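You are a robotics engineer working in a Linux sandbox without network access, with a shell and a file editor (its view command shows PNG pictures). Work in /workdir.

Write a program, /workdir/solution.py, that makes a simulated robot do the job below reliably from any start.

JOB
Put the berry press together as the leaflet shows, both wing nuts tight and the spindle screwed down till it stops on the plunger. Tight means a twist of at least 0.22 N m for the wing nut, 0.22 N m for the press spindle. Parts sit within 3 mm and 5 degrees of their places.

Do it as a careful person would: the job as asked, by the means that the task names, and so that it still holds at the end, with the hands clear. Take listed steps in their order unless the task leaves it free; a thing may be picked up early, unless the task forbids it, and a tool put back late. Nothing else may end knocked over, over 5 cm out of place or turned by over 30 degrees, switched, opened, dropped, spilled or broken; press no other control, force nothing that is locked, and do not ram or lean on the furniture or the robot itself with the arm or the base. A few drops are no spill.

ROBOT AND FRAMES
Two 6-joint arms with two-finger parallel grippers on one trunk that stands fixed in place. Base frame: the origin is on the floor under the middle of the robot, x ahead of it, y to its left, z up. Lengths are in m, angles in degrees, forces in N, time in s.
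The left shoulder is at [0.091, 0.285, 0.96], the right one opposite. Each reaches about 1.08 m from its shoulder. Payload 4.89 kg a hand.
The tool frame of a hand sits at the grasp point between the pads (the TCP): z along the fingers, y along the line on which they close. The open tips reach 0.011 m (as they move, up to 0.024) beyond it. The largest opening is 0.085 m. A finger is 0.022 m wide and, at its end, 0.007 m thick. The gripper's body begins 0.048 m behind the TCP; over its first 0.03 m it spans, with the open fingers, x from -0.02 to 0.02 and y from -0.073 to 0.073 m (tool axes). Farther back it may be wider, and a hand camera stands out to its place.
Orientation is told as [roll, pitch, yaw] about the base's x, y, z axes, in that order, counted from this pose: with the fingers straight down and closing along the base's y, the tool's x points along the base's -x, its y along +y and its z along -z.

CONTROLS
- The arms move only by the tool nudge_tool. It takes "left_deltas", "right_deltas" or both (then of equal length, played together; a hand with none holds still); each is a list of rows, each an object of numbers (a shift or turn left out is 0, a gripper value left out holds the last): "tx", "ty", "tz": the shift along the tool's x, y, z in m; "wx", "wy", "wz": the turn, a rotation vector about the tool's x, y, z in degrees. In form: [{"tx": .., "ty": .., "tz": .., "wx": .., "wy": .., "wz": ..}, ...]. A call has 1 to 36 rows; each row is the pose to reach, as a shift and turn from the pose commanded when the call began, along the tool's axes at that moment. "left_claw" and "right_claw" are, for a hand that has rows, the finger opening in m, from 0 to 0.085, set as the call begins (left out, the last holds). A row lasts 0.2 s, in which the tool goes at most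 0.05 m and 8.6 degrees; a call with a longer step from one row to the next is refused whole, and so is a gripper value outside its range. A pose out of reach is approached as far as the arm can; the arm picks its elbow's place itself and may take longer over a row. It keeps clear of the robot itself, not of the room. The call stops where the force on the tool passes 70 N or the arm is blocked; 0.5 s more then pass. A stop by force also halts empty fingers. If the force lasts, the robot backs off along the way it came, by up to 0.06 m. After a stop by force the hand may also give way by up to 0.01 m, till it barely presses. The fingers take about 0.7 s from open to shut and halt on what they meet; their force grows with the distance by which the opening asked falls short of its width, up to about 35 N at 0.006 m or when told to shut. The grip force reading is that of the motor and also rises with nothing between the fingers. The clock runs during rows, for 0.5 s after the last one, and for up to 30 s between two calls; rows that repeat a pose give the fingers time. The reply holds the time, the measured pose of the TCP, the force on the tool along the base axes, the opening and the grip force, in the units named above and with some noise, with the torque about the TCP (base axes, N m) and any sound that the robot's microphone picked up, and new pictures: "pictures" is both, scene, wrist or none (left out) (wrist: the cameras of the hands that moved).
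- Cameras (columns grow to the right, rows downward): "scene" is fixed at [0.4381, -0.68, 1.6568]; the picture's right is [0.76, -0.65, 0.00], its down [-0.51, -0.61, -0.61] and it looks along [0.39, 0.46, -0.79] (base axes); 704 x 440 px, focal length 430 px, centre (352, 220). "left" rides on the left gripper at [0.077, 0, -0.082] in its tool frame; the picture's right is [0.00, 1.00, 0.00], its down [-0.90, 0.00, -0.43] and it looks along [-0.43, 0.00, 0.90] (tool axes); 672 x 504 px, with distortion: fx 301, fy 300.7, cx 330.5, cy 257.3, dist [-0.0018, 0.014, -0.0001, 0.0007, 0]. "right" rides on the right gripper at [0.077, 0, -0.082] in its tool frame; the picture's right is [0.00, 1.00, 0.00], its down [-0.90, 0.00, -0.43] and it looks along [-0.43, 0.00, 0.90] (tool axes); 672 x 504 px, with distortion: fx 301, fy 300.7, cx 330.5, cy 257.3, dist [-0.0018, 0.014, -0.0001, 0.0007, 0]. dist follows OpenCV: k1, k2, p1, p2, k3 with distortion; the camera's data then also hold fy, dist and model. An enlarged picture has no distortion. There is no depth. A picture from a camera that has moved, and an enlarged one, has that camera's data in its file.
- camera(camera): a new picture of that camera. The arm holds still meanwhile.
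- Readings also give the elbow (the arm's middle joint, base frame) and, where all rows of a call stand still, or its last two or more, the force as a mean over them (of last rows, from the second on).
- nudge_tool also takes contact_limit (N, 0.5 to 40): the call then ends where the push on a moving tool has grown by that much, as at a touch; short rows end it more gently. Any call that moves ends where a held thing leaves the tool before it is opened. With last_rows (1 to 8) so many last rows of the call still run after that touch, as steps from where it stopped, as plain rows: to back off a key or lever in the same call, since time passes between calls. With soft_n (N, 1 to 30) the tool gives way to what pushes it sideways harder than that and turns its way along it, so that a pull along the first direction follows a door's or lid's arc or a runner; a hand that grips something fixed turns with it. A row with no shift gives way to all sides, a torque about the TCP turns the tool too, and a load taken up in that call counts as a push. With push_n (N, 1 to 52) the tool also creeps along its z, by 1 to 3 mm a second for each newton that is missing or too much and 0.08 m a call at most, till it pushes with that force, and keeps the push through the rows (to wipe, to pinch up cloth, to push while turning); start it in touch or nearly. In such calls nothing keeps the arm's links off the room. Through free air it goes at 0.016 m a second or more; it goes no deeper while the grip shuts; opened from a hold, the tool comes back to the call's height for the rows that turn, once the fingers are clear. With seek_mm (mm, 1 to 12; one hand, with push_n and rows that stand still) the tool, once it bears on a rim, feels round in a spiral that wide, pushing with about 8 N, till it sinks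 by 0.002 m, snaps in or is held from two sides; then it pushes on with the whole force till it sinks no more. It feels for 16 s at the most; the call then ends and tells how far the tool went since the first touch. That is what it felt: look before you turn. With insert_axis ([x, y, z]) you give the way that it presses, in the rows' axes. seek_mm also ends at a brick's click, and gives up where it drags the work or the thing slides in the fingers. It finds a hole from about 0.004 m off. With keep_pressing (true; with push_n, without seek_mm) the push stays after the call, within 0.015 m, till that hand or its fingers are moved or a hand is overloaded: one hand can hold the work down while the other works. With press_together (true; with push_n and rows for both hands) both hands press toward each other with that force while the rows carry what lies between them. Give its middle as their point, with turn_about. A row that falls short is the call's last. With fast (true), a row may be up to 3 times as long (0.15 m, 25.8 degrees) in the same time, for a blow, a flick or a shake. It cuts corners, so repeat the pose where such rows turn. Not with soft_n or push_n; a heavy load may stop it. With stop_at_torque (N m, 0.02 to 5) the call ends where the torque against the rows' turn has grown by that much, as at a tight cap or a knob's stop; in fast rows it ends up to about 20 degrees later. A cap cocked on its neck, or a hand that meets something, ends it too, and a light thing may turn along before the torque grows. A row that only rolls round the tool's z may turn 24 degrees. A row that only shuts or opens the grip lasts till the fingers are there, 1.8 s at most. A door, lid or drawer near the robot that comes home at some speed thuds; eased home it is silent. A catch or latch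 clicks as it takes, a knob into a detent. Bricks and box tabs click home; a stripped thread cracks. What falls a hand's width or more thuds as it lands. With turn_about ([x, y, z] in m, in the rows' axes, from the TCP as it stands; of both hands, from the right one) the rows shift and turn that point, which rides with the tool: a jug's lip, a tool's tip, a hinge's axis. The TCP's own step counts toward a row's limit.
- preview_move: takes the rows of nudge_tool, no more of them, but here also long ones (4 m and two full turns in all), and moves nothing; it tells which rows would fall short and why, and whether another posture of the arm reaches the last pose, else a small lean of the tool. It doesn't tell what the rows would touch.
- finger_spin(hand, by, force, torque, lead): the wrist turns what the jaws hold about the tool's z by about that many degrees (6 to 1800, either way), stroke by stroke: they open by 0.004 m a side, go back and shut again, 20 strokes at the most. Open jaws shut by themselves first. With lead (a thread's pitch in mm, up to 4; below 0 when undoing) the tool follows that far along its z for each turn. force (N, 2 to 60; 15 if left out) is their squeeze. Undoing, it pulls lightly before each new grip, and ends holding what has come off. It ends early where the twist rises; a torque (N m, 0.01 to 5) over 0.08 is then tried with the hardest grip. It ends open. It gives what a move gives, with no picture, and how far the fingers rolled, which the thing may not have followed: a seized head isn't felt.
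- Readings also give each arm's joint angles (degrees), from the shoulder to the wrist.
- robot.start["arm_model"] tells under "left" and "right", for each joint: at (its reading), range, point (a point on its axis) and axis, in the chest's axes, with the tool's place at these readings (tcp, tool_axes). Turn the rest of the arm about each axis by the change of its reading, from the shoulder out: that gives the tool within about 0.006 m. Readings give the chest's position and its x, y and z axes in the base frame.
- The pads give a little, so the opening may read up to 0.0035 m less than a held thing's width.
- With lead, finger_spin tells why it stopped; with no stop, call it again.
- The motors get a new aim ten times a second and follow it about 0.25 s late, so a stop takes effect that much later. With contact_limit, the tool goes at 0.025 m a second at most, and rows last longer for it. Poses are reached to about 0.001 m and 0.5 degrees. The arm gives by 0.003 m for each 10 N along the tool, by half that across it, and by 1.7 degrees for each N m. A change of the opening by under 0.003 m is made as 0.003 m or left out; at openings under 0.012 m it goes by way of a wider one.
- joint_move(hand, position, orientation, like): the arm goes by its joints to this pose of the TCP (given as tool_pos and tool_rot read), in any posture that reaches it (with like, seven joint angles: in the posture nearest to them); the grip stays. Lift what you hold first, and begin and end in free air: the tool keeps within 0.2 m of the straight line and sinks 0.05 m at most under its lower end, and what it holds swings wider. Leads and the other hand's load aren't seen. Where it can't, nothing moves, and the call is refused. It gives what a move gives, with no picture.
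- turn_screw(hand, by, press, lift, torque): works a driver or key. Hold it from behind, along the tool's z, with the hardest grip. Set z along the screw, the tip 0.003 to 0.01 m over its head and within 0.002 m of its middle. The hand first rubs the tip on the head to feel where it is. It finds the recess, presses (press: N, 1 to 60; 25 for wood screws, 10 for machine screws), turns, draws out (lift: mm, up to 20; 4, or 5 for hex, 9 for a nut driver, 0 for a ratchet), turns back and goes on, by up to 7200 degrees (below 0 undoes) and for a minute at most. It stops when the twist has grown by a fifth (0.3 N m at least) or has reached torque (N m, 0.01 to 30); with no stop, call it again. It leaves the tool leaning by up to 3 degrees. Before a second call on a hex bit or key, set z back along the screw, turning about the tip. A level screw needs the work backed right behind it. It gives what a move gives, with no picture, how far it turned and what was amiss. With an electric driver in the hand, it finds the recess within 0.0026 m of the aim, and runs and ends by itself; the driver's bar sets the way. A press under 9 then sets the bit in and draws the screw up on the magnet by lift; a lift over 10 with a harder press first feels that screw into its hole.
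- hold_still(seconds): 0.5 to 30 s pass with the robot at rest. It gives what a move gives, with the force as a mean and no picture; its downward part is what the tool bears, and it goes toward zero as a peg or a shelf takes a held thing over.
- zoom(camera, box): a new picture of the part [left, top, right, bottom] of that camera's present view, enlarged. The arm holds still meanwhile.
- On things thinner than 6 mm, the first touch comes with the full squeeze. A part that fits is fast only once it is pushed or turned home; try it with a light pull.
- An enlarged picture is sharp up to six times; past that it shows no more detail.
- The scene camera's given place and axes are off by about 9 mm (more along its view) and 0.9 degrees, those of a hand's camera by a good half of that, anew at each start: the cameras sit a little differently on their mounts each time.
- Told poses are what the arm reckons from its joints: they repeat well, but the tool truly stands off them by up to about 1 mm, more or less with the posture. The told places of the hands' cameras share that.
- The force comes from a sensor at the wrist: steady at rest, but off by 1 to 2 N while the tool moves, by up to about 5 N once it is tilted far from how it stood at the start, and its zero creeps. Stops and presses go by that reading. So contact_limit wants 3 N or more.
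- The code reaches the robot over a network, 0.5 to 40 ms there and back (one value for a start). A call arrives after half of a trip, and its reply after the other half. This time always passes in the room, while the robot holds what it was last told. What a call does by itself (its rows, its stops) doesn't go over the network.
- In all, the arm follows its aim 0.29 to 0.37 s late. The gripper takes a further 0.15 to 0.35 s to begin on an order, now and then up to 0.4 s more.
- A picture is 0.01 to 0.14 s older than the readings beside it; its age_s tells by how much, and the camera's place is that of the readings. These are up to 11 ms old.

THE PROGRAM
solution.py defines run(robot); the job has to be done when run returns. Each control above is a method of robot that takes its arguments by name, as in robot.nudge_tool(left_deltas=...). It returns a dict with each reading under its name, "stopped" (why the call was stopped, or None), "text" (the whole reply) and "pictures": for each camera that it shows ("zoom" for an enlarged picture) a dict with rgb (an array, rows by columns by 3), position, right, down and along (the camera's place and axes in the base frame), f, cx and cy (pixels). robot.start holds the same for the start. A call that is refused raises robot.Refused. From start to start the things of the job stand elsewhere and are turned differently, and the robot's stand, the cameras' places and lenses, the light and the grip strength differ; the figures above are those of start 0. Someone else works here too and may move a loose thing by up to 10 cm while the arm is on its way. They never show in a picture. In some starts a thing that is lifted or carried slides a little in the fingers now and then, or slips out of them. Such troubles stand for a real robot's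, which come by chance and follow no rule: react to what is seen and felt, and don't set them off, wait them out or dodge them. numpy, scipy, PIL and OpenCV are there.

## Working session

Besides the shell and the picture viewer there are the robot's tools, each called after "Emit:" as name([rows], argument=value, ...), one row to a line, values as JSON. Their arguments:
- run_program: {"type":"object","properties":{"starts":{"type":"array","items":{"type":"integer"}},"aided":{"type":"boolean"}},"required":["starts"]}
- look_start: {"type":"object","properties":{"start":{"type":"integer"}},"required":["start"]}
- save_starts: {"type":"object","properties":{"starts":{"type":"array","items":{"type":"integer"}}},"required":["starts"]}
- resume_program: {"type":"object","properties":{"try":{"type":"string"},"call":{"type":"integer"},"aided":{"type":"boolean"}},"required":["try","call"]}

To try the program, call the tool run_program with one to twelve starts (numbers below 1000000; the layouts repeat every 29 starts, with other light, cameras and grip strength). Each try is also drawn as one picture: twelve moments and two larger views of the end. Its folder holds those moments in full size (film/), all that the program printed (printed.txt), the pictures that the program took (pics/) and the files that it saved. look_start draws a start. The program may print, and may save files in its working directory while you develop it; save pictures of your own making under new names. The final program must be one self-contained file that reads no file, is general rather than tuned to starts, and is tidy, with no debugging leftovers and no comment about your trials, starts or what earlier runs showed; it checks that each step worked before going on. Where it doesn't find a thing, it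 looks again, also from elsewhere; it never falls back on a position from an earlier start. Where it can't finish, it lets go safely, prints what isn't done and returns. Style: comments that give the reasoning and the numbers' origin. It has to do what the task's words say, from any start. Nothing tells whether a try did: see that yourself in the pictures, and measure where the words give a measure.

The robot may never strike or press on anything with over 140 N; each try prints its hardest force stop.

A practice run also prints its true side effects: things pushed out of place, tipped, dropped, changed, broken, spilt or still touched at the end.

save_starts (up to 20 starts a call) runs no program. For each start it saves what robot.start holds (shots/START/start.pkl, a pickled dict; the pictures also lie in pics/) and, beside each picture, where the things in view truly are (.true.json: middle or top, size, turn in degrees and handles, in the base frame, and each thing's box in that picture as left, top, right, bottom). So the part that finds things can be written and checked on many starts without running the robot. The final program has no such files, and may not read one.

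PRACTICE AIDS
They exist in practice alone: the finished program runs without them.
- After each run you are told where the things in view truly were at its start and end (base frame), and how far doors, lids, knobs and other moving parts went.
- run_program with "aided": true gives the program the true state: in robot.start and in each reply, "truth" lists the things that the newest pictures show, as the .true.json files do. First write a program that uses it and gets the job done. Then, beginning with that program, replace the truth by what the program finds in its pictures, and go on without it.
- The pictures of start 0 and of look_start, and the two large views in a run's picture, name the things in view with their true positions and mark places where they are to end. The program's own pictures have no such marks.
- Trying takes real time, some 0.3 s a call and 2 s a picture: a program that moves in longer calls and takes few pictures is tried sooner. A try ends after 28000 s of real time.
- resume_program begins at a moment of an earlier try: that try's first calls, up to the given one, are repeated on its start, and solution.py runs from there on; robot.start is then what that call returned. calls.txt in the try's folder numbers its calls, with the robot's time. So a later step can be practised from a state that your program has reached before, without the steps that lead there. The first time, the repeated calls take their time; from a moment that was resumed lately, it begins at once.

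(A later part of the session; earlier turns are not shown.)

```bash
cd /workdir; sed -n 291,540p src/p7*.py
```

```text
PECKS = [0 * X] + [r * MM * toward(a + turn) for r, turn in ((1.3, 0), (2.5, 30)) for a in (0, 180, 60, 240, 120, 300)]

Move = namedtuple('Move', 'arm name grip goal drop')        # the part is lowered into its goal from `drop` above it


class Hands(Eyes):
    """Taking, carrying and setting down."""

    def __init__(self, robot):
        super().__init__(robot)
        self.slots = []                         # the poses of the staves in the racks
        self.move = None                        # the move under way
        self.origin = None                      # where its part can be put back, from being lifted till being seated
        self.held = None                        # the tool's pose in the frame of the part that it holds
        self.missed = []                        # tool poses at which a grip has failed: others are tried first

    def ease(self, arm, T, grip, rise, ignore):
        """How much room (mm) the open hand has at a pose and on its way there; None if it can't work there."""
        poses = [T, backed(T, 20 * MM), backed(T)]
        if not all(arm.reaches(S) for S in poses + [shifted(T, rise * UP)]):
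            return None
        if self.gap(arm, T, grip.opening, ignore=[ignore]) < 0.5 * MM:
            return None
        gap = min(self.gap(arm, S, grip.opening, ignore=(ignore, 'table')) for S in poses)
        failures = sum(abs(T - S).max() < 0.03 for S in self.missed)
        return None if gap < 1.5 * MM else min(gap / MM, 10) - abs(arm.posture(T)[1]) / 100 - 6 * failures

    def takes(self, arm, name, start, grips):
        """The grips that can take a part at `start`, each with its worth, the best first."""
        rooms = [(self.ease(arm, start @ grip.pose, grip, LIFTS[kind_of(name)], name), grip) for grip in grips]
        return sorted(((room - grip.cost, grip) for room, grip in rooms if room is not None), key=first, reverse=True)

    def plan(self, arm, name, takes, goals, drop):
        """The move that leaves the most room where the part is taken and where it is put, or None."""
        best = (-np.inf, None)
        for worth, grip in takes:
            for goal in goals if worth + 9.5 > best[0] else ():
                room = self.ease(arm, goal @ grip.pose, grip, drop, name)
                if room is not None:
                    best = max(best, (worth + room, Move(arm, name, grip, goal, drop)), key=first)
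        return best[1]

    def clear_spots(self, name, radius, arms):
        """A few places on the table with `radius` free round them, the handiest for the given arms first."""
        room, edge, cells = (a[::5, ::5] for a in (self.room(name), self.room(*self.things), MAP + self.table * UP))
        cost = np.max([flat_distance(cells, arm.base) for arm in arms], 0) + flat_distance(cells, self.middle(name)) / 8
        # A small thing may skid 30 mm when a grip fails, so room is worth a longer way, most of all at the edge.
        cost -= 1.5 * np.minimum(room - radius, 30 * MM) + 3 * np.minimum(edge - radius, 45 * MM)
        chosen, fit = [], (room > radius) & (edge > max(radius, 50 * MM))
        for p in cells[fit][cost[fit].argsort()]:
            if all(flat_distance(p, q) > 60 * MM for q in chosen):
                chosen.append(p)
                if len(chosen) == 14:
                    break
        return chosen

    def places(self, arm, name, posture):
        """The places where a part can be put down in a posture, each as a list of poses turned all round."""
        solids, kind, stands = self.things[name][0], kind_of(name), posture[2, 2] > 0.99
        if stands and kind == 'spindle':
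            return [all_round(shifted(self.at('block'), SPINDLE_FOOT * MM * UP))]
        corners = carry(posture, corners_of(solids))
        posture = shifted(posture, -carry(posture, middle_of(solids)) * [1, 1, 0] - corners[:, 2].min() * UP)
        radius = flat_distance(carry(posture, corners_of(solids)), 0 * X).max() + 10 * MM
        spots = [[T @ posture for T in all_round(pose(p))] for p in self.clear_spots(name, radius, (arm, self.right))]
        if stands and kind == 'stave':
            rest = self.others(name, 'table', 'rack 0', 'rack 1')
            empty = [T for T in self.slots if least_gap(carry(T, skin(solids)), 0, rest) > 8 * MM]
            spots = [all_round(T, 180) for T in sorted(empty, key=lambda T: flat_distance(T[:3, 3], self.right.base))] + spots
        return spots

    def ways(self, name, start):
        """Sets of grips for a part at `start`, each with a posture to put it down in: standing if that can be done."""
        kind = kind_of(name)
        if start[2, 2] > 0.99:
            yield STANDING_GRIPS[kind], np.eye(4)
        lies = kind == 'wing nut' and abs(start[2, 2]) < 0.2 and start[2, 3] < self.table + (NUT_RADIUS + 3) * MM
        grips = any_grips(kind, start, self.table)
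        if kind != 'wing nut':
            yield grips, np.eye(4)
        elif lies:
            yield nut_raises(start), np.eye(4)
        else:
            yield grips, NUT_LYING
        if start[2, 2] <= 0.99:
            yield grips, start

    def moves(self, name, start, wanted=lambda T: True):
        """The moves that take a part from `start` to a wanted pose on the table, the handiest first."""
        for grips, posture in self.ways(name, start):
            grips = [grip for grip in grips if (posture @ grip.pose)[2, 2] < -0.2]       # fingers downward at the goal
            for arm in (self.right, self.left):
                takes = self.takes(arm, name, start, grips)[:40]
                for goals in self.places(arm, name, posture) if takes else ():
                    goals = list(filter(wanted, goals))
                    while move := self.plan(arm, name, takes, goals, LIFTS[kind_of(name)]):
                        yield move
                        goals = [T for T in goals if T is not move.goal]

    def take(self, move, lift=True):
        """Grips a part and lifts it."""
        (arm, name, grip, *_), self.move = move, move
        log('TAKE', arm.side, name, show(self.at(name)), '->', show(move.goal), 'grip', show(grip.pose), grip.opening)  #dev
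        self.missed.append(self.at(name) @ grip.pose)
        if not self.travel(arm, backed(self.missed[-1]), grip.opening):
            raise Trouble(f'there is no free way to the {kind_of(name)}')
        if not self.refit(arm, name, 2.5 * MM, FLAT, least=0.3):
            raise Trouble(f'the {kind_of(name)} is no longer there')
        pick = self.at(name) @ grip.pose
        arm.move(backed(pick, 20 * MM))
        if not arm.move(pick, contact_limit=6) and np.linalg.norm((arm.pose - pick)[:3, 3]) > 2 * MM:
            raise Trouble(f'the fingers met something at the {kind_of(name)}')
        if grip.feels:
            # The pads have to reach right down: feel for the table, then rise by what they lengthen as they shut.
            arm.move(shifted(pick, -6 * MM * UP), shift=1.5 * MM, contact_limit=4)
            longer = (tip_reach(grip.width) - tip_reach(arm.width)) * -pick[2, 2]
            arm.move(shifted(pick, (arm.pose[2, 3] - pick[2, 3] + longer + 0.2 * MM) * UP))
        arm.claw(0)
        self.check_grip()
        self.held = inv(self.at(name)) @ arm.pose
        if lift:
            guard = {'contact_limit': 12} if name in self.fallen else {}    # it may be caught under something
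            if not arm.move(shifted(arm.aim, LIFTS[kind_of(name)] * UP), shift=15 * MM, **guard):
                raise Trouble(f'the {kind_of(name)} could not be lifted')
            self.origin = self.at(name)
            self.check_grip()
        self.missed.pop()
        self.in_hand(GRIPPED)

    def check_grip(self):
        if not self.move.grip.holds(self.move.arm):
            raise Trouble(f'the {kind_of(self.move.name)} is not in the fingers')

    def in_hand(self, doubt, slides=(0,)):
        """Measures how the part sits in the fingers; it may have slid out of them by any of the `slides` (mm)."""
        (arm, name, *_), held = self.move, self.held
        solids, others = self.things[name][0], self.others(name, 'table', 'block')
        view = self.close_up(arm, solids, arm.pose @ inv(held), 10 * MM)

        def edges_of(v, tool):
            points, tangents = visible_edges(v, solids, tool @ inv(held), others)
            return carry(inv(held), points), tangents @ held[:3, :3]

        fits = [fit_edges([view], edges_of, backed(arm.pose, -slide * MM), doubt, arm.pose[:3, :3], 1.2 * MM)
                for slide in slides]
        # Each millimetre of slide has to be paid for by a slightly better fit.
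        tool, quality, _ = fits[np.argmax([fit[1] - 0.006 * slide for fit, slide in zip(fits, slides)])]
        log('in hand', name, view.n, show(inv(arm.pose) @ tool), *[round(f[1], 2) for f in fits])  #dev
        if quality > 0.3:
            self.held = held @ inv(tool) @ arm.pose

    def bring(self, goal):
        """Carries the held part to a pose in free air and lines it up there."""
        arm, name, *_ = self.move
        solids, _ = self.things.pop(name)
        try:
            if not self.travel(arm, goal @ self.held, load=carry(inv(self.held), skin(solids))):
                raise Trouble(f'there is no free way for the {kind_of(name)}')
        finally:
            self.place(name, arm.pose @ inv(self.held))
        self.check_grip()
        self.in_hand(CARRIED, range(0, 9, 2))
        arm.settle(goal @ self.held)

    def lower(self, goal):
        """Lowers the held part till something bears it; tells how far short of the goal that was."""
        arm, T = self.move.arm, goal @ self.held
        arm.move(shifted(T, -2.5 * MM * UP), contact_limit=9)
        log('short %.1f' % ((arm.pose - T)[2, 3] * 1000))  #dev
        self.place(self.move.name, arm.pose @ inv(self.held))
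        self.check_grip()
        return (arm.pose - T)[2, 3]

    def seat(self, goal, drop, slack):
        """Sets the held part into its place; if it stops more than `slack` short, it is lifted and tried beside."""
        arm, name, *_ = self.move
        self.bring(shifted(goal, drop * UP))
        short = None
        for offset in PECKS:
            if short is not None:
                arm.move(shifted(arm.aim, 3 * MM * UP))
                arm.settle(shifted(goal, offset + (short + 3 * MM) * UP) @ self.held)
            short = self.lower(shifted(goal, offset))
            if short < slack:
                self.place(name, shifted(goal, offset))
                self.origin = None
                return
        arm.move(shifted(goal, drop * UP) @ self.held, shift=15 * MM)
        raise Trouble(f'the {kind_of(name)} would not go into its place')

    def let_go(self, opening):
        arm = self.move.arm
        arm.claw(opening)
        self.held = self.origin = None
        if arm.reaches(backed(arm.aim)):
            arm.move(backed(arm.aim), shift=15 * MM)

    def transfer(self, move, slack):
        """Takes a part to its goal, lets go of it and looks whether it stays there."""
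        self.take(move)
        self.seat(move.goal, move.drop, slack)
        self.let_go(move.grip.opening)
        if self.refit(move.arm, move.name, 2.5 * MM, ROLLING, least=0.3) and move.goal[2, 2] > 0.99:
            self.fallen.pop(move.name, None)
        elif move.name in self.fallen or kind_of(move.name) != 'wing nut':  # `sight` knows how a nut tips over
            self.fallen[move.name] = move.goal
        self.move = None

    def empty_hand(self):
        """After a mishap: a part that is still in the fingers goes back to where it came from."""
        if self.move is None:
            return
        arm, name, grip, goal, _ = self.move
        if self.held is not None or kind_of(name) == 'stave':
            self.fallen[name] = goal
        if self.origin is not None and grip.holds(arm):
            self.fallen[name] = self.origin
            try:
                self.seat(self.origin, LIFTS[kind_of(name)], np.inf)
            except Trouble:                                 # then it is set on whatever is under it
                if grip.holds(arm):
                    arm.move(shifted(arm.aim, (self.table - arm.aim[2, 3]) * UP), contact_limit=6)
        self.let_go(max(grip.opening, arm.width))
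        self.move = None

    def prepare(self, name, plan_for):
        """Moves a part about the table till `plan_for` its pose finds a move that builds it in; gives that move."""
        solids = self.things[name][0]
        ready = lambda T: T[2, 2] > 0.99 and plan_for(T)
        last_move = lambda T: next(self.moves(name, T, ready), None)
        searches = (last_move, lambda T: next((m for m in islice(self.moves(name, T), 120) if last_move(m.goal)), None),
                    lambda T: next(self.moves(name, T), None) if name in self.fallen else None)
        for _ in range(8):
            self.locate(name)
            starts = [self.at(name)]
            if move := ready(starts[0]):
                return move
            if kind_of(name) == 'stave' and starts[0][2, 2] < 0.8:
                starts.append(turned_over(solids, starts[0]))
            for search, T in product(searches, starts):
                if move := search(T):
                    self.place(name, T)
                    self.transfer(move, 14 * MM)            # a stave on the rim of a slot would be 18 mm short
                    break
            else:
                raise Trouble(f'the {kind_of(name)} lies where no hand can take it')
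        raise Trouble(f'the {kind_of(name)} could not be brought to hand')
```

```bash
cd /workdir; cat src/p8*.py
```

```text
# ------------------------------------------------------------------------------------------------ the job

def low_grip(frame, yaw, width, tilt, **more):
    """A grip on a small thing that lies on the table, at the origin of `frame`, with the pads 1 mm over the table.

    A tilted pad reaches down with one corner only, so that corner goes beside the thing's middle.
    """
    lean = np.radians(abs(tilt))
    aside = np.sign(tilt) * min(8.0, abs(tilt) / 2.5)
    return Grip((0, 0, 1 + (11 - abs(aside)) * np.sin(lean) + 2 * np.cos(lean)), yaw, width, 2, tilt, aside, frame=frame, **more)


def table_frame(T):
    """For a nut on its side, perhaps rolled onto a wing: a level frame on the table under its base, y along its axis."""
    return pose(T[:3, 3] - NUT_RADIUS * MM * UP, (bearing(T[:3, 2]) - 90) * UP)


def nut_shifts(T):
    """Grips on each pair of opposite sides of a lying nut's outline. They only serve to move it about."""
    sides = ((0, WING_TIP, 90, NUT_SPAN), (0.5, 15.5, 66, 40.3), (-3, 14, 41, 36.3), (0, 11.7, 0, 23.5))
    return [low_grip(inv(T) @ table_frame(T) @ pose([side * x * MM, y * MM, 0]), flip + side * yaw, width, tilt, spare=4, least=10)
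            for x, y, yaw, width in sides for side in ((1, -1) if 0 < yaw < 90 else (1,)) for flip in (0, 180)
            for tilt in (0, 15, -15, 30, -30, 45, -45, 55, -55)]


def nut_raises(T):
    """Grips across the wing tips, leaning toward the nut's top, so that they still serve when it stands."""
    return [low_grip(inv(T) @ table_frame(T) @ pose([0, WING_TIP * MM, 0]), 90 * side, NUT_SPAN, side * tilt,
                     cost=abs(tilt - 25) / 5, feels=True)
            for side in (1, -1) for tilt in (15, 25, 35, 45)]


# The staves by the posts are held by their edges, as no finger fits between stave and post; the others by their
# faces, as no finger fits between two staves.
STAVE_EDGES = [Grip((0, 0, 86), yaw, 22, 10) for yaw in (0, 180)]
STAVE_FACES = [Grip((0, 0, 86), yaw, 12, 10, tilt, spare=4) for yaw in (90, -90) for tilt in (0, 10, -10, 20, -20, 30, -30)]
HOOP_GRIPS = [Grip((0, 57.5, 8), yaw, 23, 6, frame=spin(a)) for a in range(0, 360, 30) for yaw in (0, 180)] + \
             [low_grip(spin(a) @ pose([0, 57.5 * MM, MM]), yaw, 23, tilt, cost=4 + abs(tilt) / 5)
              for a in range(0, 360, 30) for yaw in (0, 180) for tilt in (15, -15, 30, -30)]
PLUNGER_GRIPS = [Grip((0, 0, 104), yaw, 39.8, 10, tilt) for yaw in range(0, 360, 30) for tilt in (0, 15, -15, 30, -30)]
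BAR_GRIPS = [Grip((0, 0, 8), yaw, 30, 5) for yaw in (0, 180)] + \
            [low_grip(pose((BAR_HEIGHT + 1) * MM * UP), yaw, 28, tilt, cost=2 + abs(tilt) / 5)
             for yaw in range(0, 360, 15) for tilt in (0, 15, -15, 23, -23, 30, -30, 37, -37, 45, -45)]
NUT_GRIPS = [Grip((0, 0, 6), yaw, 2 * NUT_RADIUS, 3, spare=6) for yaw in (0, 180)]
STANDING_NUT_GRIPS = [low_grip(pose(2 * MM * UP), yaw, 2 * NUT_RADIUS, tilt, spare=6) for yaw in (0, 180) for tilt in (0, 15, -15, 30, -30)] + \
                     [Grip((0, 0, WING_TIP), yaw, NUT_SPAN, 8, tilt, cost=2 + abs(tilt) / 5) for yaw in (90, -90) for tilt in (0, 15, -15, 30, -30, 45, -45)]
HUB_GRIPS = [Grip((0, 0, 87), yaw, 22, 7, spare=8) for yaw in (0, 180)]
LEANING_HUB_GRIPS = [Grip((0, 0, 87), yaw + off, 22, 7, tilt) for yaw in (0, 180) for off in (22, -22)
                     for tilt in (10, -10, 15, -15, 20, -20, 25, -25, 30, -30)]

Thread = namedtuple('Thread', 'grips opening rise pitch start seat')
NUT_THREAD = Thread(NUT_GRIPS, 56 * MM, 0, 1.25 * MM, 202 * MM, (SHOULDER + BAR_HEIGHT) * MM)
SPINDLE_THREAD = Thread(HUB_GRIPS, 38 * MM, 24 * MM, 3 * MM, 167.5 * MM, (PAN_FLOOR + PLUNGER_HEIGHT) * MM)


LIFT, DROP = 35 * MM, 25 * MM


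def ways_to_move(kind, solids, T, table):
    """Sets of grips for moving a part about the table, each with the posture in which it then rests."""
    same = shifted(T, -carry(T, middle_of(solids)) * [1, 1, 0] - table * UP)
    if kind == 'wing nut' and T[2, 2] < 0.9:
        return [(nut_raises(T), np.eye(4)), (nut_shifts(T), same)]
    return [({'wing nut': STANDING_NUT_GRIPS, 'hoop': HOOP_GRIPS, 'plunger': PLUNGER_GRIPS, 'crossbar': BAR_GRIPS}[kind], same)]


def all_round(T, step=30):
    return [T @ spin(a) for a in range(0, 360, step)]


class Job(Hands):
    """The leaflet's steps."""

    def look_round(self):
        """Finds the table and all parts, and calibrates both hand cameras."""
        left, right = self.left, self.right
        views = self.survey(right)
        self.set_wood(right, views, right.base[2] - 0.2)
        # Only at the table's true height do all pictures put the thin hoop in one place and at its size.
        self.table = max(right.base[2] - np.arange(0.14, 0.32, 0.01),
                         key=lambda z: best_match(plan_view(views, 'metal', z + HOOP_HEIGHT * MM), LOOKS['hoop'])[0])
        self.things['pan'] = ([rod(118, 0, POST_TOP)], self.must(spot(views, 'pan', self.table), 'pan'))
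        T, close = self.calibrate(right, ring_edges_alone, self.at('pan'), RING_TOP * MM, 70 * MM, range(0, 30, 3), True)
        self.table = T[2, 3]
        for view in views:
            view.remount(right.mount)
        self.things['pan'] = (PAN, self.orient_pan(T, views + close))
        more = self.survey(left)
        self.set_wood(left, more, self.table)
        self.chart_table(views + more)
        for name in ('rack 0', 'rack 1'):
            self.things[name] = (FULL_RACK, self.must(spot(more, 'rack', self.table, self.room() > 35 * MM), 'stave rack'))
        front, rear = sorted(('rack 0', 'rack 1'), key=lambda name: self.at(name)[0, 3])
        rack_edges = lambda name: lambda v, S: visible_edges(v, FULL_RACK, S, self.others(name, 'table'))
        T, close = self.calibrate(left, rack_edges(front), self.at(front), 60 * MM, 110 * MM, (-2, -1, 0, 1, 2), False)
        for view in more:
            view.remount(left.mount)
        guesses = [pose([*self.at(rear)[:2, 3], T[2, 3]], T[:3, :3]) @ spin(a) for a in (-2, -1, 0, 1, 2)]
        S = scan_edges(more, rack_edges(rear), guesses, square(15 * MM, 1.5 * MM))
        S, quality, _ = fit_edges(more + close, rack_edges(rear), S, FLAT)
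        log('rack', show(S), quality)  #dev
        left.level = self.table - T[2, 3]
        left.aim = shifted(left.aim, left.level * UP)
        self.slots = []
        for name, rack in ((front, T), (rear, S)):
            self.things[name] = (RACK, shifted(rack, (self.table - rack[2, 3]) * UP))
            self.slots += [self.at(name) @ slot(k) for k in range(6)]
        for k, T in enumerate(self.slots):
            self.things[f'stave {k}'] = (STAVE, T)
        # Till the rest is known, the hands keep above the tallest of it, as if the table were that much higher.
        outline, T = self.things['table']
        self.things['table'] = (outline, shifted(T, PLUNGER_HEIGHT * MM * UP))
        for name in ('hoop', 'crossbar', 'plunger', 'spindle', 'wing nut 0', 'wing nut 1'):
            if not (self.search(name, views + more) or self.search(name, self.survey(left) + self.survey(right))):
                raise Trouble(f'the {kind_of(name)} was not found')
            if name == 'spindle':
                self.things['block'] = (SPINDLE_BLOCK, shifted(upright(self.at(name)), -SPINDLE_FOOT * MM * UP))
        self.things['table'] = (outline, T)
        for name, (solids, T) in self.things.items(): name[:5] != 'stave' and log(name, show(T))  #dev

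    def pan_reach(self, T):
        """How far from the right arm's foot the farthest work on the pan lies."""
        posts = carry(T, np.outer([1, -1], POST_X * MM * X))
        return max(*flat_distance(posts, self.right.base), flat_distance(T[:3, 3], self.right.base) + SOCKET_RADIUS * MM)

    def drag_plan(self):
        """The shortest free pull that brings the pan in reach: the poses of the shut hand at its start and end."""
        arm, T = self.right, self.at('pan')
        room, others = self.room('pan'), self.others('pan', 'table')
        outline = carry(T, np.vstack([solid.corners for solid in PAN[:2]]))
        for length, aside in product(np.arange(0.02, 0.2, 0.01), (0, 12, -12, 24, -24, 36, -36, 48, -48, 60, -60)):
            way = toward(arm.heading(T[:3, 3]) + 180 + aside)
            goal = shifted(T, length * way)
            if self.pan_reach(goal) > WORK_REACH - 8 * MM or room.flat[flat_distance(MAP, goal[:3, 3]).argmin()] < 0.115:
                continue
            gaps = [least_gap(outline + s * way, np.zeros(len(outline)), others) for s in np.linspace(0, length, 8)]
            if min(gaps) < min(12 * MM, gaps[0] - MM):
                continue
            # The shut fingers meet the ring's inner wall 33 mm from its middle, with their tips 8 mm over its floor.
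            hook = T[:3, 3] + 33 * MM * way + (PAN_FLOOR * MM + 8 * MM + tip_reach(0)) * UP
            poses = [arm.rolled(hook, -UP, roll) for roll in range(-150, 151, 15)]
            pulls = [(shifted(S, -10 * MM * way), S, shifted(S, (length + DRAG_LOSS) * way)) for S in poses]
            clearance = lambda a, b, c: min(least_gap(*arm.body(a, 0), [(POSTS, T)]), least_gap(*arm.body(b, 0), [(POSTS, T)]),
                                            self.gap(arm, b, 0, ignore=['pan']), self.gap(arm, c, 0, ignore=['pan']))
            a, b, c = max(pulls, key=lambda pull: clearance(*pull))
            if clearance(a, b, c) > 6 * MM and arm.reaches(backed(a)):
                return a, c, goal
        raise Trouble('the pan is out of reach and hemmed in')

    def sight_pan(self):
        """Measures the pan afresh by its ring, from two sides."""
        arm, views, (_, T) = self.right, [], self.things['pan']
        self.things['pan'] = ([rod(118, 0, POST_TOP)], T)
        for S in self.viewpoints(arm, T[:3, 3] + RING_TOP * MM * UP, 0.26):
            if len(views) < 2 and self.travel(arm, S, 0.085):
                views.append(arm.look(T[:3, 3] + RING_TOP * MM * UP, 150 * MM))
                S = scan_edges(views[-1:], ring_edges_alone, [T @ spin(a) for a in range(-15, 15, 3)], square(18 * MM, 1.5 * MM), True)
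                T, quality, _ = fit_edges(views, ring_edges_alone, S, FLAT, signed=True)
                log('pan', views[-1].n, show(T), quality)  #dev
        if quality < 0.4:
            raise Trouble('the pan was not found')
        self.things['pan'] = (PAN, self.orient_pan(shifted(T, (self.table - T[2, 3]) * UP), views))

    def draw_pan_near(self):
        """Slides the pan along the table till the right hand reaches all of it with the fingers straight down."""
        arm = self.right
        for _ in range(4):
            if self.pan_reach(self.at('pan')) < WORK_REACH:
                return
            start, end, goal = self.drag_plan()
            log('DRAG', show(start), show(end))  #dev
            arm.claw(0)
            if self.travel(arm, backed(start)) and arm.move(start, contact_limit=8):
                arm.move(end, shift=6 * MM)
                self.things['pan'] = (PAN, shifted(goal, (arm.pose - end)[:3, 3] * [1, 1, 0]))
                arm.move(shifted(arm.aim, -15 * MM * unit((end - start)[:3, 3])))
            arm.move(shifted(arm.aim, (start[2, 3] + 0.2 - arm.aim[2, 3]) * UP))
            self.sight_pan()
        raise Trouble('the pan would not slide')

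    def racked(self):
        """The staves that are not in the pan yet, the nearest to the right arm first."""
        names = [name for name in self.things if kind_of(name) == 'stave' and name not in self.done]
        return sorted(names, key=lambda name: flat_distance(self.middle(name), self.right.base))

    def pass_staves(self):
        """The left hand moves staves that the right one can't reach into empty slots that it can."""
        handy = lambda name, T: any(self.ease(self.right, T @ g.pose, g, 30 * MM, [name]) is not None for g in STAVE_FACES if not g.cost)
        for name in [name for name in self.racked() if not handy(name, self.at(name))]:
            empty = [T for T in self.slots if handy(name, T)
                     and all(flat_distance(T[:3, 3], self.middle(other)) > 15 * MM for other in self.racked())]
            plan = self.plan(self.left, name, STAVE_EDGES + STAVE_FACES, [S for T in empty for S in all_round(T, 180)], 30 * MM, 24 * MM)
            if plan and not self.transfer(self.left, name, *plan, 30 * MM, 24 * MM, 9 * MM):
                raise Trouble('stave not passed')

    def set_staves(self):
        for k in (0, 6, 1, 2, 3, 4, 5, 7, 8, 9, 10, 11):
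            for _ in range(4):
                grips, goals = STAVE_FACES if k % 6 else STAVE_EDGES, all_round(self.at('pan') @ socket(k), 180)
                plans = ((name, self.plan(self.right, name, grips, goals, 30 * MM, 28 * MM)) for name in self.racked())
                name, plan = next((found for found in plans if found[1]), (None, None))
                if plan is None:
                    self.pass_staves()
                elif self.transfer(self.right, name, *plan, 30 * MM, 28 * MM, 12 * MM):
                    self.done.append(name)
                    break
                else:
                    raise Trouble('stave not set')
            else:
                raise Trouble('a stave could not be set')

    def moves(self, name, start, wanted=lambda T: True):
        """The ways (arm, grip, goal) to take a part from `start` to a wanted pose on the table, the handiest first."""
        solids = self.things[name][0]
        for (grips, rest), arm in product(ways_to_move(kind_of(name), solids, start, self.table), (self.right, self.left)):
            usable = [g for g in grips if self.ease(arm, start @ g.pose, g, LIFT, (name,)) is not None]
            for p in self.clear_spots(name, radius_of(solids, flat=True) + 10 * MM, (arm, self.right)) if usable else ():
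                goals = list(filter(wanted, (pose(p, yaw * UP) @ rest for yaw in range(0, 360, 30))))
                while goals and (plan := self.plan(arm, name, usable, goals, LIFT, DROP, start=start)):
                    yield arm, *plan
                    goals = [T for T in goals if T is not plan[1]]

    def prepare(self, name, plan_for):
        """Moves a part about the table till `plan_for` its pose finds a way to build it in; gives that plan."""
        last_move = lambda T: next(self.moves(name, T, plan_for), None)
        for _ in range(8):
            self.locate(name)
            T = self.at(name)
            if plan := plan_for(T):
                return plan
            move = last_move(T) or next((m for m in islice(self.moves(name, T), 120) if last_move(m[2])), None)
            if move is None:
                raise Trouble(f'the {kind_of(name)} lies where no hand can take it')
            self.transfer(move[0], name, *move[1:], LIFT, DROP, slack=np.inf)
        raise Trouble(f'the {kind_of(name)} could not be brought to hand')

    def install(self, name, grips, height, step, drop):
        """Puts a part on the pan's axis, `height` mm over the table."""
        goals = all_round(self.at('pan') @ pose(height * MM * UP), step)
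        for _ in range(4):
            plan = self.prepare(name, lambda T: self.plan(self.right, name, grips, goals, 20 * MM, drop, start=T))
            if self.transfer(self.right, name, *plan, 20 * MM, drop):
                return
        raise Trouble(f'the {name} could not be put on')

    def set_hoop(self):
        self.install('hoop', HOOP_GRIPS, HOOP_SEAT, 30, 20 * MM)

    def set_plunger(self):
        self.install('plunger', PLUNGER_GRIPS, PAN_FLOOR, 30, 0.115)

    def set_crossbar(self):
        self.install('crossbar', BAR_GRIPS, SHOULDER, 180, 38 * MM)

    def regrip(self, name, thread, look):
        """Lets go of a part on its thread, turns the hand back as far as the wrist goes and grips it again."""
        arm, (solids, T) = self.right, self.things[name]
        now = upright(arm.pose @ inv(self.held))
        self.things[name] = (solids, pose([*T[:2, 3], now[2, 3]], now[:3, :3]))
        arm.claw(thread.opening)
        self.held = None
        if thread.rise:
            clear = backed(arm.aim, thread.rise)
            over = backed(self.at(name) @ thread.grips[0].pose, thread.rise)[:3, 3]
            arm.follow(arm.line(arm.aim, clear, 12 * MM) + arm.line(clear, arm.rolled(over, -UP, arm.posture(clear)[1])))
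        if look and not self.triangulate(arm, name, range(-36, 13, 6)):
            raise Slipped(f'the {kind_of(name)} is not on its thread')
        poses = [upright(self.at(name)) @ grip.pose for grip in thread.grips]
        T = max((S for S in poses if arm.reaches(S)), key=lambda S: arm.posture(S)[1])
        arm.roll(arm.posture(arm.aim)[1] - arm.posture(T)[1])
        if thread.rise:
            arm.settle(backed(T, thread.rise), 2 * MM)
            if not arm.move(T, contact_limit=6):
                raise Trouble(f'the hand was stopped at the {kind_of(name)}')
        arm.settle(T, 0.9 * MM)
        arm.claw(0)
        if not thread.grips[0].holds(arm):
            raise Slipped(f'the {kind_of(name)} is not on its thread')
        self.held = inv(upright(self.at(name))) @ arm.pose

    def tighten(self):
        """Turns on in small steps; tells whether the twist reached its mark."""
        arm = self.right
        zero = arm.twist()
        for turned in np.arange(0, arm.posture(arm.aim)[1] + STROKE_END, 2.5):
            arm.roll(2.5)
            if arm.torque[2] - zero > 0.75 * TWIST and arm.twist() - zero > TWIST:
                return True
            if turned % 60 == 57.5 and arm.twist() - zero < 0.06:
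                break
        return False

    def screw(self, name, thread):
        """Screws the held part down, a stroke of the wrist at a time, till it is tight on its seat."""
        arm, firm, calm = self.right, False, False
        for stroke in range(int(3 * (thread.start - thread.seat) / thread.pitch) + 8):
            self.regrip(name, thread, look=not calm or stroke % 4 == 0)
            left = self.at(name)[2, 3] - self.table - thread.seat
            log('STROKE', stroke, 'over seat %.1f' % (left * 1000))  #dev
            if firm and left < 3 * MM:
                firm = calm = False
                if self.tighten():
                    self.things[name] = (self.things[name][0], upright(arm.pose @ inv(self.held)))
                    arm.claw(thread.opening)
                    arm.move(backed(arm.aim), shift=15 * MM)
                    self.triangulate(arm, name, range(-30, 31, 6))  #dev
                    return
            else:
                before = arm.force
                firm = not arm.roll(arm.posture(arm.aim)[1] + STROKE_END, ROW_ROLL if left > 2 * MM + thread.pitch else 10, thread.pitch, stop_at_torque=0.12)
                calm = not firm and np.linalg.norm(arm.force - before) < 5
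        raise Trouble(f'the {kind_of(name)} did not come tight')

    def pinpoint(self, name):
        """Measures what a part is to be screwed to, from just over it."""
        arm = self.right
        over = self.middle(name) + 65 * MM * UP
        if not (self.travel(arm, arm.rolled(over, -UP, -60), 0.085) and self.triangulate(arm, name)):
            raise Trouble(f'the {kind_of(name)} was not found')
        return upright(self.at(name))

    def set_nut(self, k):
        name, arm = f'wing nut {k}', self.right
        post = self.at('pan') @ pose([(1 - 2 * k) * POST_X * MM, 0, 0])
        plan_for = lambda T: T[2, 2] > 0.9 and self.plan(arm, name, NUT_GRIPS, all_round(shifted(post, NUT_THREAD.start * UP)), 20 * MM, 15 * MM, start=T)
        for _ in range(4):
            self.prepare(name, plan_for)
            self.things['post'] = (POST_END, post)
            post = pose([*self.pinpoint('post')[:2, 3], self.table])
            del self.things['post']
            plan = plan_for(self.at(name))
            if plan and self.take(arm, name, plan[0], 20 * MM):
                self.seat(arm, name, *plan, 15 * MM)
                self.screw(name, NUT_THREAD)
                return
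        raise Trouble('a wing nut could not be put on')

    def set_spindle(self):
        arm = self.right
        for _ in range(4):
            boss = pose([*self.pinpoint('crossbar')[:2, 3], self.table + SPINDLE_THREAD.start])
            self.locate('spindle')
            plan = self.plan(arm, 'spindle', HUB_GRIPS + LEANING_HUB_GRIPS, all_round(boss), 42 * MM, 50 * MM)
            if plan and self.take(arm, 'spindle', plan[0], 42 * MM):
                self.seat(arm, 'spindle', *plan, 50 * MM, 10 * MM)
                self.screw('spindle', SPINDLE_THREAD)
                return
        raise Trouble('the spindle could not be put in')

    @staticmethod
    def must(T, name):
        if T is None:
            raise Trouble(f'the {name} was not found')
        return T

    @staticmethod
    def set_wood(arm, views, table):
        arm.wood = wood_colour(views, table)
        for view in views:
            view.wood = arm.wood

    @staticmethod
    def orient_pan(T, views):
        """The ring looks the same every 30 degrees; the posts and the spout tell which way the pan faces."""
        def shows(S, tone, points):
            total = 0.0
            for view in views:
                at = view.pixels(carry(S, np.array(points) * MM))[None]
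                total += (sample(view.tone(tone), at) * sample(open_share(view), at) * view.inside(at)).sum()
            return total

        posts = [(side * POST_X, 0, z) for side in (1, -1) for z in range(SHOULDER, POST_TOP, 3)]
        T = max((T @ spin(30 * k) for k in range(6)), key=lambda S: shows(S, 'metal', posts))
        return max((T, T @ spin(180)), key=lambda S: shows(S, 'red', [(0, -r, 40) for r in range(128, 146, 3)]))


def ring_edges_alone(view, T):
    return ring_edges(view, T, posts=[])


DRAG_LOSS = 17 * MM
WORK_REACH, STROKE_END, TWIST, HOOP_SEAT = 0.862, 160, 0.36, 128


def run(robot):
    robot = Counted(robot)  #dev
    job = Job(robot)
    job.done = []
    steps = [('finding the parts', job.look_round), ('drawing the pan near', job.draw_pan_near),
             ('the staves', job.set_staves), ('the hoop', job.set_hoop), ('the plunger', job.set_plunger),
             ('the crossbar', job.set_crossbar), ('the first wing nut', lambda: job.set_nut(0)),
             ('the second wing nut', lambda: job.set_nut(1)), ('the spindle', job.set_spindle),
             ('clearing the hands', lambda: job.park(job.busy))]
    for k, (name, step) in enumerate(steps):
        if skip(job, robot, k): continue  #dev
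        try:
            step()
        except (Trouble, robot.Refused) as trouble:
            log('GAVE UP', traceback.format_exc())  #dev
            print(f'Gave up: {trouble}. Not done:', ', '.join(name for name, _ in steps[k:]))
            return
```

```bash
cd /workdir; cat dev/build.py dev/dry.py dev/sim.py dev/dr.py dev/f2.py dev/lg.sh; cat dev/t.py | head -60; ls runs | tail -30
```

```text
# build.py [final] [extra.py ...] [run:step]
import sys,glob,re,base64,pickle
fs=sorted(glob.glob('/workdir/src/p[1-9]*.py'))
extra=[a for a in sys.argv[1:] if a.endswith('.py')]
if 'final' in sys.argv:
    s=''.join(l for f in fs for l in open(f) if not l.rstrip().endswith('#dev'))
else:
    s=open(fs[0]).read()+open('/workdir/src/p0_dev.py').read()+''.join(open(f).read() for f in fs[1:]+extra)
    for a in sys.argv[1:]:
        if ':' in a:
            r,k=a.split(':'); f=glob.glob(f'/workdir/runs/{r}*/state{k}.pkl')[0]; b=open(f,'rb').read()
            s=s.replace('STATE = None','STATE = %r'%base64.b64encode(b)); print('resume',f.split('/')[-2],'call',pickle.loads(b)['n'])
open('/workdir/solution.py','w').write(s.rstrip()+'\n'); compile(s,'solution.py','exec'); print(s.count('\n'),'lines')
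# dry.py layouts... : kinematic dry run with perfect perception
exec(open('/workdir/dev/sim.py').read())
VERB='-v' in sys.argv
def log(*a):
    if VERB: print(*a)
STAT={}
def play(self,poses,claw=None,**o):
    for T in poses:
        if self.posture(T)[0]>STRETCH+.008 or abs(self.posture(T)[1])>171: STAT['far']=STAT.get('far',0)+1; log('FAR',self.posture(T))
    self.told=self.aim=poses[-1]; self.stopped=None; STAT['rows']=STAT.get('rows',0)+len(poses)+2.5; STAT['calls']=STAT.get('calls',0)+1
    if claw is not None: self.width=claw if claw>0 else getattr(self,'gw',0)
Arm.play=play; Arm.look=lambda *a,**k:None; Grip.holds=lambda s,a:True
class Dry(Job):
    def refit(s,*a,**k): return True
    def triangulate(s,*a,**k): return True
    def sight(s,name,*a,**k):
        arm=s.nearest(s.middle(name))
        return any(s.travel(arm,T,.085) for T in islice(s.viewpoints(arm,s.middle(name),.16+radius_of(s.things[name][0])),3))
    def sight_pan(s): s.sight("pan")
    def take(s,arm,name,grip,*a): arm.gw=grip.width; r=Job.take(s,arm,name,grip,*a); s.mv.append(arm.side[0]+name[0]+('' if r else '!')); return r
    def in_hand(s,*a): pass
    def lower(s,arm,goal,*a): arm.move(goal@s.held); return 0
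    def tighten(s): return True
    def screw(s,name,th):
        s.regrip(name,th,False); s.things[name]=(s.things[name][0],shifted(s.at(name),(th.seat-th.start)*UP)); a=s.right; a.claw(th.opening); a.move(backed(a.aim))
def dry(s,seed=None):
    j=world(s); j.__class__=Dry; j.done=[]; j.mv=[]; STAT.clear(); t=time.time()
    for k,T in enumerate(j.slots): j.things[f'stave {k}']=(STAVE,T)
    rng=np.random.default_rng(s if seed is None else seed)
    nuts=[t for t in lay(s) if 'nut' in t['name']]
    for k in range(2):
        if k<len(nuts) and seed is None: p,yaw=np.r_[nuts[k]['centre'][:2],.74],nuts[k]['yaw']
        else:
            ok=(j.room()>.024)&(MAP[...,0]<j.x0+.3)&(abs(MAP[...,1]-j.y0+.05)<.17); p=MAP[ok][rng.integers(ok.sum())]+.74*UP; yaw=rng.uniform(0,360)
        j.things[f'wing nut {k}']=(NUT,pose(p,yaw*UP)@pose([0,12*MM,NUT_RADIUS*MM],90*X))
    if seed is not None: shake(j,rng)
    msg='ok'
    try:
        j.draw_pan_near(); j.set_staves(); j.set_hoop(); j.set_plunger(); j.set_crossbar(); j.set_nut(0); j.set_nut(1); j.set_spindle(); j.park(j.busy)
    except Trouble as e: msg='FAIL '+str(e)
    print(s,seed,len(nuts),msg,' '.join(j.mv).replace('rs ','+').replace('ls ','-'),STAT,'%.0fs'%(time.time()-t),flush=True); return j
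def shake(j,rng):
    for n in ('hoop','plunger','crossbar'):
        S,T=j.things[n]
        for _ in range(50):
            U=shifted(T,rng.uniform(.03,.1)*toward(rng.uniform(0,360)))@spin(rng.uniform(-30,30)); P=carry(U,skin(S))
            if least_gap(P,np.zeros(len(P)),j.others(n,'table'))>.012 and P[:,0].min()>j.x0-.1 and P[:,1].min()>j.y0-1.04: j.things[n]=(S,U); break
if sys.argv[0].endswith('dry.py'):
    for a in sys.argv[1:]:
        if a!='-v': dry(*map(int,a.split(':')))
exec(open('/workdir/dev/t.py').read())
from lay import lay
def log(*a): pass
def world(s):
    class Rb: start=pickle.load(open(f'/workdir/shots/{s}/start.pkl','rb'))
    j=Job(Rb); j.table=.74; T=lay(s); g=lambda n:[t for t in T if n in t['name']][0]
    st=np.array([t['centre'] for t in T if 'stave' in t['name']]); x0,y0=st[:,0].min(),st[:,1].max(); j.x0,j.y0=x0,y0
    j.top=(MAP[...,0]>x0-.106)&(MAP[...,1]<y0+.255)&(MAP[...,1]>y0-1.05)
    j.things['table']=([block((x0*1e3-106,1300),(y0*1e3-1050,y0*1e3+255),(-60,0))],pose([0,0,.74]))
    j.things['leaflet']=([block((x0*1e3+290,1300),(y0*1e3-590,y0*1e3-160),(0,260))],pose([0,0,.74]))
    p=g('pan'); j.things['pan']=(PAN,pose([*p['centre'][:2],.74],p['yaw']*UP)@pose([0,.0145,0]))
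    j.slots=[]
    for i in(0,1):
        j.things[f'rack {i}']=(RACK,pose([x0+.12*i,y0-.095,.74],90*UP)); j.slots+=[j.at(f'rack {i}')@slot(k) for k in range(6)]
    for n,S in(('hoop',HOOP),('plunger',PLUNGER),('crossbar',BAR)): p=g(n); j.things[n]=(S,pose([*p['centre'][:2],.74],p['yaw']*UP))
    j.things['block']=(SPINDLE_BLOCK,pose([x0+.23,y0-.7,.74])); j.things['spindle']=(SPINDLE,pose([x0+.23,y0-.7,.749],90*UP))
    return j
exec(open('/workdir/dev/t.py').read())
def drops(run):
    out=[]
    with open(f'/workdir/runs/{run}/drops.pkl','rb') as f:
        while True:
            try: r=pickle.load(f)
            except EOFError: return out
            def mks(d): s=Solid.__new__(Solid); s.__dict__.update(d); return s
            r['things']={n:([mks(d) for d in s],T) for n,(s,T) in r['things'].items()}; out.append(r)
exec(open('/workdir/dev/dr.py').read())
def setup(r):
    th=dict(r['things']); kind=kind_of(r['name'])
    alike=[t for n,t in th.items() if kind_of(n) not in ('table','rack','block','pan')]+[(PAN if kind=='crossbar' else POSTS,th['pan'][1])]
    return th,kind,alike
def stage(V,r,low,high,cell,count):
    th,kind,alike=setup(r); g=lattice(low,high,cell)
    s=evidence(V,TONES[kind],g,r['top'],r['table'],[t for n,t in th.items() if n not in ('table','leaflet')],alike)
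    return likely_poses(SOLIDS[kind],g,s,count)
if sys.argv[0].endswith('f2.py'):
  for s in sys.argv[1:]:
    run=f'027_start{s}'; P=views(run); ims=[]; out=[]
    for i,r in enumerate(drops(run)):
        t0=time.time(); V=[mk(P[n]) for n in r['wide']]; kind=kind_of(r['name']); S=SOLIDS[kind]; c=np.r_[carry(r['G'],middle_of(S))[:2],r['table']]
        F=stage(V,r,c+[-.22,-.22,.002],c+[.22,.22,.22],4*MM,1); c=carry(F[0][1],middle_of(S)); R=radius_of(S)+.02
        V=[mk(P[n]) for n in r['close']]; t1=time.time()
        F=stage(V,r,np.maximum(c-R,[0,-9,r['table']+.001]),c+R,R/35,16); t2=time.time()
        th=r['things']; ball=lattice(c-R,c+R,R/4).reshape(-1,3)
        near={v:[t for n,t in th.items() if n not in ('table','leaflet') and hidden(ball,v.eye,[t],3*MM).any()] for v in V}
        m=middle_of(S); C=pose(m); e=lambda v,T:(lambda p,t:(p-m,t))(*visible_edges(v,S,T@inv(C),near[v]))
        res=[]
        for k,(mer,T) in enumerate(F):
            T,q,_=fit_edges(V,e,T@C,[4*MM]*3+[10]*3,reach=4*MM); T,q,_=fit_edges(V,e,T,[2*MM]*3+[5]*3,reach=2*MM); res.append((q,k,T@inv(C)))
        res.sort(key=lambda a:-a[0]); T=res[0][2]; out.append((T,c))
        print(s,i,r['name'],'%.0f %.0f %.0fs'%(t1-t0,t2-t1,time.time()-t2),r.get('truth',{}).get('centre'),r.get('truth',{}).get('tilt'),(carry(T,m)*1000).round(),round(angle_between(T[:3,2],UP)),[(round(q,2),k) for q,k,_ in res[:6]],flush=True)
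        v=V[2] if len(V)>2 else V[0]; im=draw(v,carry(T,visible_edges(v,S,T)[0])); im=cv2.resize(im,None,fx=.6,fy=.6,interpolation=cv2.INTER_AREA); cv2.putText(im,f"{s}:{i} {r['name']}",(4,16),0,.5,(0,255,255),2); ims.append(im)
    while len(ims)%5: ims.append(ims[0]*0)
    cv2.imwrite(f'/workdir/v/d{s}.png',vs([hs(ims[i:i+5]) for i in range(0,len(ims),5)])); pickle.dump(out,open(f'/workdir/v/f{s}.pkl','wb'))
#!/bin/bash
# lg.sh run [tail] : the log without arm lines
for d in /workdir/runs/$1 /workdir/runs/$1_*; do [ -d $d ] || continue; echo == $(basename $d) $(cut -c1-70 $d/printed.txt); grep -v "^   [rl] [t#]\|^  File\|^    \|GAVE UP\|run_path" $d/log.txt | sed 's/  */ /g;s/np.float64//g' | cut -c1-140 | tail -${2:-60}; done
import sys,pickle,time,glob
exec(''.join(open(f).read() for f in sorted(glob.glob('/workdir/src/p[0-9]*.py'))))
sys.path.insert(0,'/workdir/dev')
np.set_printoptions(precision=2,suppress=True,linewidth=170)
from ef import hs,vs
def toolpose(st,h): return pose(st[h+'_tool_pos'],Rotation.from_euler('xyz',st[h+'_tool_rot'],degrees=True).as_matrix())@DOWN
def loadv(f,mount=np.zeros(6)):
    p=pickle.load(open(f,'rb')); h=p['cam']; st=p['state']
    return View(p,(gripper(round(st[h+'_width']*1000)),toolpose(st,h)),mount)
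def draw(v,P,col=(0,255,0),sc=1,im=None):
    if im is None: im=cv2.resize(v.rgb[:,:,::-1],None,fx=sc,fy=sc,interpolation=cv2.INTER_CUBIC)
    for u in (v.pixels(P)+.5)*sc-.5:
        if 0<=u[0]<im.shape[1]-1 and 0<=u[1]<im.shape[0]-1: im[int(round(u[1])),int(round(u[0]))]=col; im[int(round(u[1])),int(round(u[0]))+1]=col
    return im
def show(T): return np.r_[T[:3,3]*1000,rotvec(T)]
def views(run):
    out=[None]
    with open(glob.glob(f'/workdir/runs/{run}*/views.pkl')[0],'rb') as f:
        while True:
            try: out.append(pickle.load(f))
            except EOFError: return out
def mk(p,mount=None,wood=None):
    p=dict(p); p['rgb']=cv2.imdecode(p['jpg'],1)[:,:,::-1].copy()
    return View(p,(gripper(round(max(p['width'],0)*1000))[:7],p['tool']),p['mount'] if mount is None else mount,p['wood'] if wood is None else wood)
def tune(name,groups,build,p,doubt,steps=(1,.5,.25,.12)):
    """groups: list of [views, pose, others]"""
    def ev(p,groups):
        S=build(*p); sc=[]; out=[]
        for V,g,others in groups:
            e=lambda v,T:visible_edges(v,S,T,others)
            T,q,_=fit_edges(V,e,g,doubt,reach=1*MM); out.append((T,q))
            for v in V:
                P,D=e(v,T); P=carry(T,P); f,n,c=seek_edges(v,P,D@T[:3,:3].T,3,False); sc.append((np.exp(-(((v.pixels(P)-f)*n).sum(1)/1.2)**2)*c).mean())
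        return np.mean(sc),out
    p=np.array(p,float); best,o=ev(p,groups)
    for st in steps:
      for rep in range(2):
        for i in range(len(p)):
            for d in(st,-st):
                while True:
                    r=p.copy(); r[i]+=d; s,oo=ev(r,groups)
                    if s>best+1e-3: best,p,o=s,r,oo
                    else: break
    print(name,p,round(best,2)); [print('   ',show(T),round(q,2)) for T,q in o]; return build(*p),o
015_start22
016_start22
017_start22
018_start22
019_start22
020_start22
021_start22
022_start22
023_start22
024_start22
025_start0
025_start1
025_start10
025_start2
025_start6
025_start7
025_start8
025_start9
026_start0
026_start1
026_start10
026_start2
026_start6
026_start7
026_start8
026_start9
027_start11
027_start3
027_start4
027_start5
```

```bash
cd /workdir; dev/lg.sh 026_start0 2>&1 | cut -c1-190 | grep -v '^   [rl] #' | head -150
```

```text
== 026_start0 Gave up: the wing nut was not found. Not done: the second wing nut, th
in hand wing nut 0 146 [ 0.1 0.8 0.2 -0. -0.3 0. ] 0.87
in hand wing nut 0 147 [-0.2 -0.2 0.1 0.2 0.1 0. ] 0.92
short 1.1
refit wing nut 0 148 [ 722.5 -197.2 942.2 -0.2 0.2 -0.1] moved [ 0.1 1.1 -0. ] 0.93
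refit wing nut 0 149 [ 722.1 -198.2 941.5 -0.3 -0.2 -0.3] moved [-0.4 -1. -0.7] 0.73
 crossing [ 722.4 -197.7 941.8 -0.3 -0.2 -0.3]
STROKE 0 over seat 8.6
STROKE 1 over seat 8.0
STROKE 2 over seat 7.2
STROKE 3 over seat 6.6
refit wing nut 0 150 [ 723.1 -198.4 939.7 0.1 0. 27.9] moved [ 0.6 -0.7 0.4] 0.9
refit wing nut 0 151 [ 723. -197.4 939.2 0.2 0.4 27.7] moved [-0. 1. -0.5] 0.78
 crossing [ 723. -197.9 939.4 0.2 0.4 27.7]
STROKE 4 over seat 6.3
STROKE 5 over seat 5.8
STROKE 6 over seat 5.3
STROKE 7 over seat 4.7
refit wing nut 0 152 [ 723.5 -198.3 937.3 0.2 0. 28.4] moved [ 0.5 -0.4 0.4] 0.89
refit wing nut 0 153 [ 723.3 -197.2 936.7 0.2 0.4 28.2] moved [-0.2 1.1 -0.6] 0.77
 crossing [ 723.3 -197.8 936.9 0.2 0.4 28.2]
STROKE 8 over seat 3.8
STROKE 9 over seat 3.2
STROKE 10 over seat 2.6
STROKE 11 over seat 2.1
refit wing nut 0 154 [ 723.4 -198.1 934.8 0.2 -0.1 28. ] moved [ 0.1 -0.2 0.3] 0.88
refit wing nut 0 155 [ 723.1 -197.3 934. 0.3 0.4 27.7] moved [-0.4 0.8 -0.8] 0.76
 crossing [ 723.1 -197.7 934.2 0.3 0.4 27.7]
STROKE 12 over seat 1.1
refit wing nut 0 156 [ 722.7 -197. 934.4 -0.1 0.1 3.3] moved [-0.4 0.8 0.3] 0.9
refit wing nut 0 157 [ 721.9 -198. 933.8 -0.3 -0.2 3.1] moved [-0.8 -1.1 -0.6] 0.68
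 crossing [ 722.4 -197.6 934.2 -0.3 -0.2 3.1]
STROKE 13 over seat 1.1
twist [(0.04), (0.01), (0.0), (0.0), (0.01)]
twist [(0.28), (0.2), (0.18), (0.17), (0.17)]
twist [(0.28), (0.21), (0.17), (0.21), (0.18)]
twist [(0.29), (0.25), (0.21), (0.22), (0.22)]
twist [(0.35), (0.28), (0.3), (0.25), (0.24)]
twist [(0.36), (0.33), (0.29), (0.32), (0.26)]
twist [(0.44), (0.32), (0.33), (0.33), (0.26)]
twist [(0.46), (0.38), (0.36), (0.37), (0.32)]
twist [(0.51), (0.45), (0.39), (0.38), (0.36)]
refit wing nut 0 158 [ 723.3 -197.3 934.4 0.1 0.3 -28.2] moved [0.6 0.1 0.5] 0.8
refit wing nut 0 159 [ 722.4 -197.8 933.8 -0.3 0.3 -27.8] moved [-1. -0.6 -0.6] 0.68
 crossing [ 723. -197.7 933.6 -0.3 0.3 -27.8]
STEP 7 call 620 real 1407
sight wing nut 1 161 [1120. -422. 739.1 0. 0. 0. ] [1121.7 -436.7 748.1 17.8 119.1 122.4] from last [ 40. 112. -9.] 0.29
sight wing nut 1 163 [1120. -426. 739.1 0. 0. 0. ] [1118.7 -438.4 748.2 24.4 115.4 113.5] from last [ 40. 108. -9.] 0.31
sight wing nut 1 180 [1074. -164. 739.1 0. 0. 0. ] [1064.8 -149.7 748.1 87.7 38.2 59.7] from last [ 12. -40. -9.] 0.32
sight wing nut 1 182 [1074. -166. 739.1 0. 0. 0. ] [1062.3 -167.3 748.1 66.4 85.1 101.9] from last [ 12. -42. -9.] 0.28
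sight wing nut 1 184 [1074. -166. 739.1 0. 0. 0. ] [1065.3 -169.7 748. 49. 90.6 92.2] from last [ 12. -42. -9.] 0.22
sight wing nut 1 186 [ 984. -370. 739.1 0. 0. 0. ] [ 971.6 -377. 747.9 0.7 101.7 104. ] from last [-130. 52. -9.] 0.32
sight wing nut 1 188 [ 976. -408. 739.1 0. 0. 0. ] [ 961.6 -397.2 748. 87.2 31.9 27.7] from last [-138. 14. -9.] 0.28
sight wing nut 1 190 [1124. -418. 739.1 0. 0. 0. ] [1121.7 -435.6 748.1 -6.8 112.1 113.7] from last [10. 4. -9.] 0.17
sight wing nut 1 192 [1076. -162. 739.1 0. 0. 0. ] [1061. -155.5 748.1 79. 54.1 79.6] from last [ 4. 2. -9.] 0.23
sight wing nut 1 194 [1076. -164. 739.1 0. 0. 0. ] [1061.5 -155.8 748.2 79.5 54.1 79.5] from last [ 4. -0. -9.] 0.33
sight wing nut 1 196 [1154. -134. 739.1 0. 0. 0. ] [1134.1 -122.6 748.2 75.3 54.5 58.4] from last [82. 30. -9.] 0.35
sight wing nut 1 198 [1122. -420. 739.1 0. 0. 0. ] [1113.8 -432.9 748.2 35.7 106.4 105.6] from last [ 22. -78. -9.] 0.25
sight wing nut 1 200 [1112. -360. 739.1 0. 0. 0. ] [1111.2 -343.7 748.2 87.3 9.1 42.9] from last [ 12. -18. -9.] 0.27
sight wing nut 1 202 [1122. -414. 739.1 0. 0. 0. ] [1110.1 -427. 748. 33.3 89.9 80.4] from last [ 22. -72. -9.] 0.18
```

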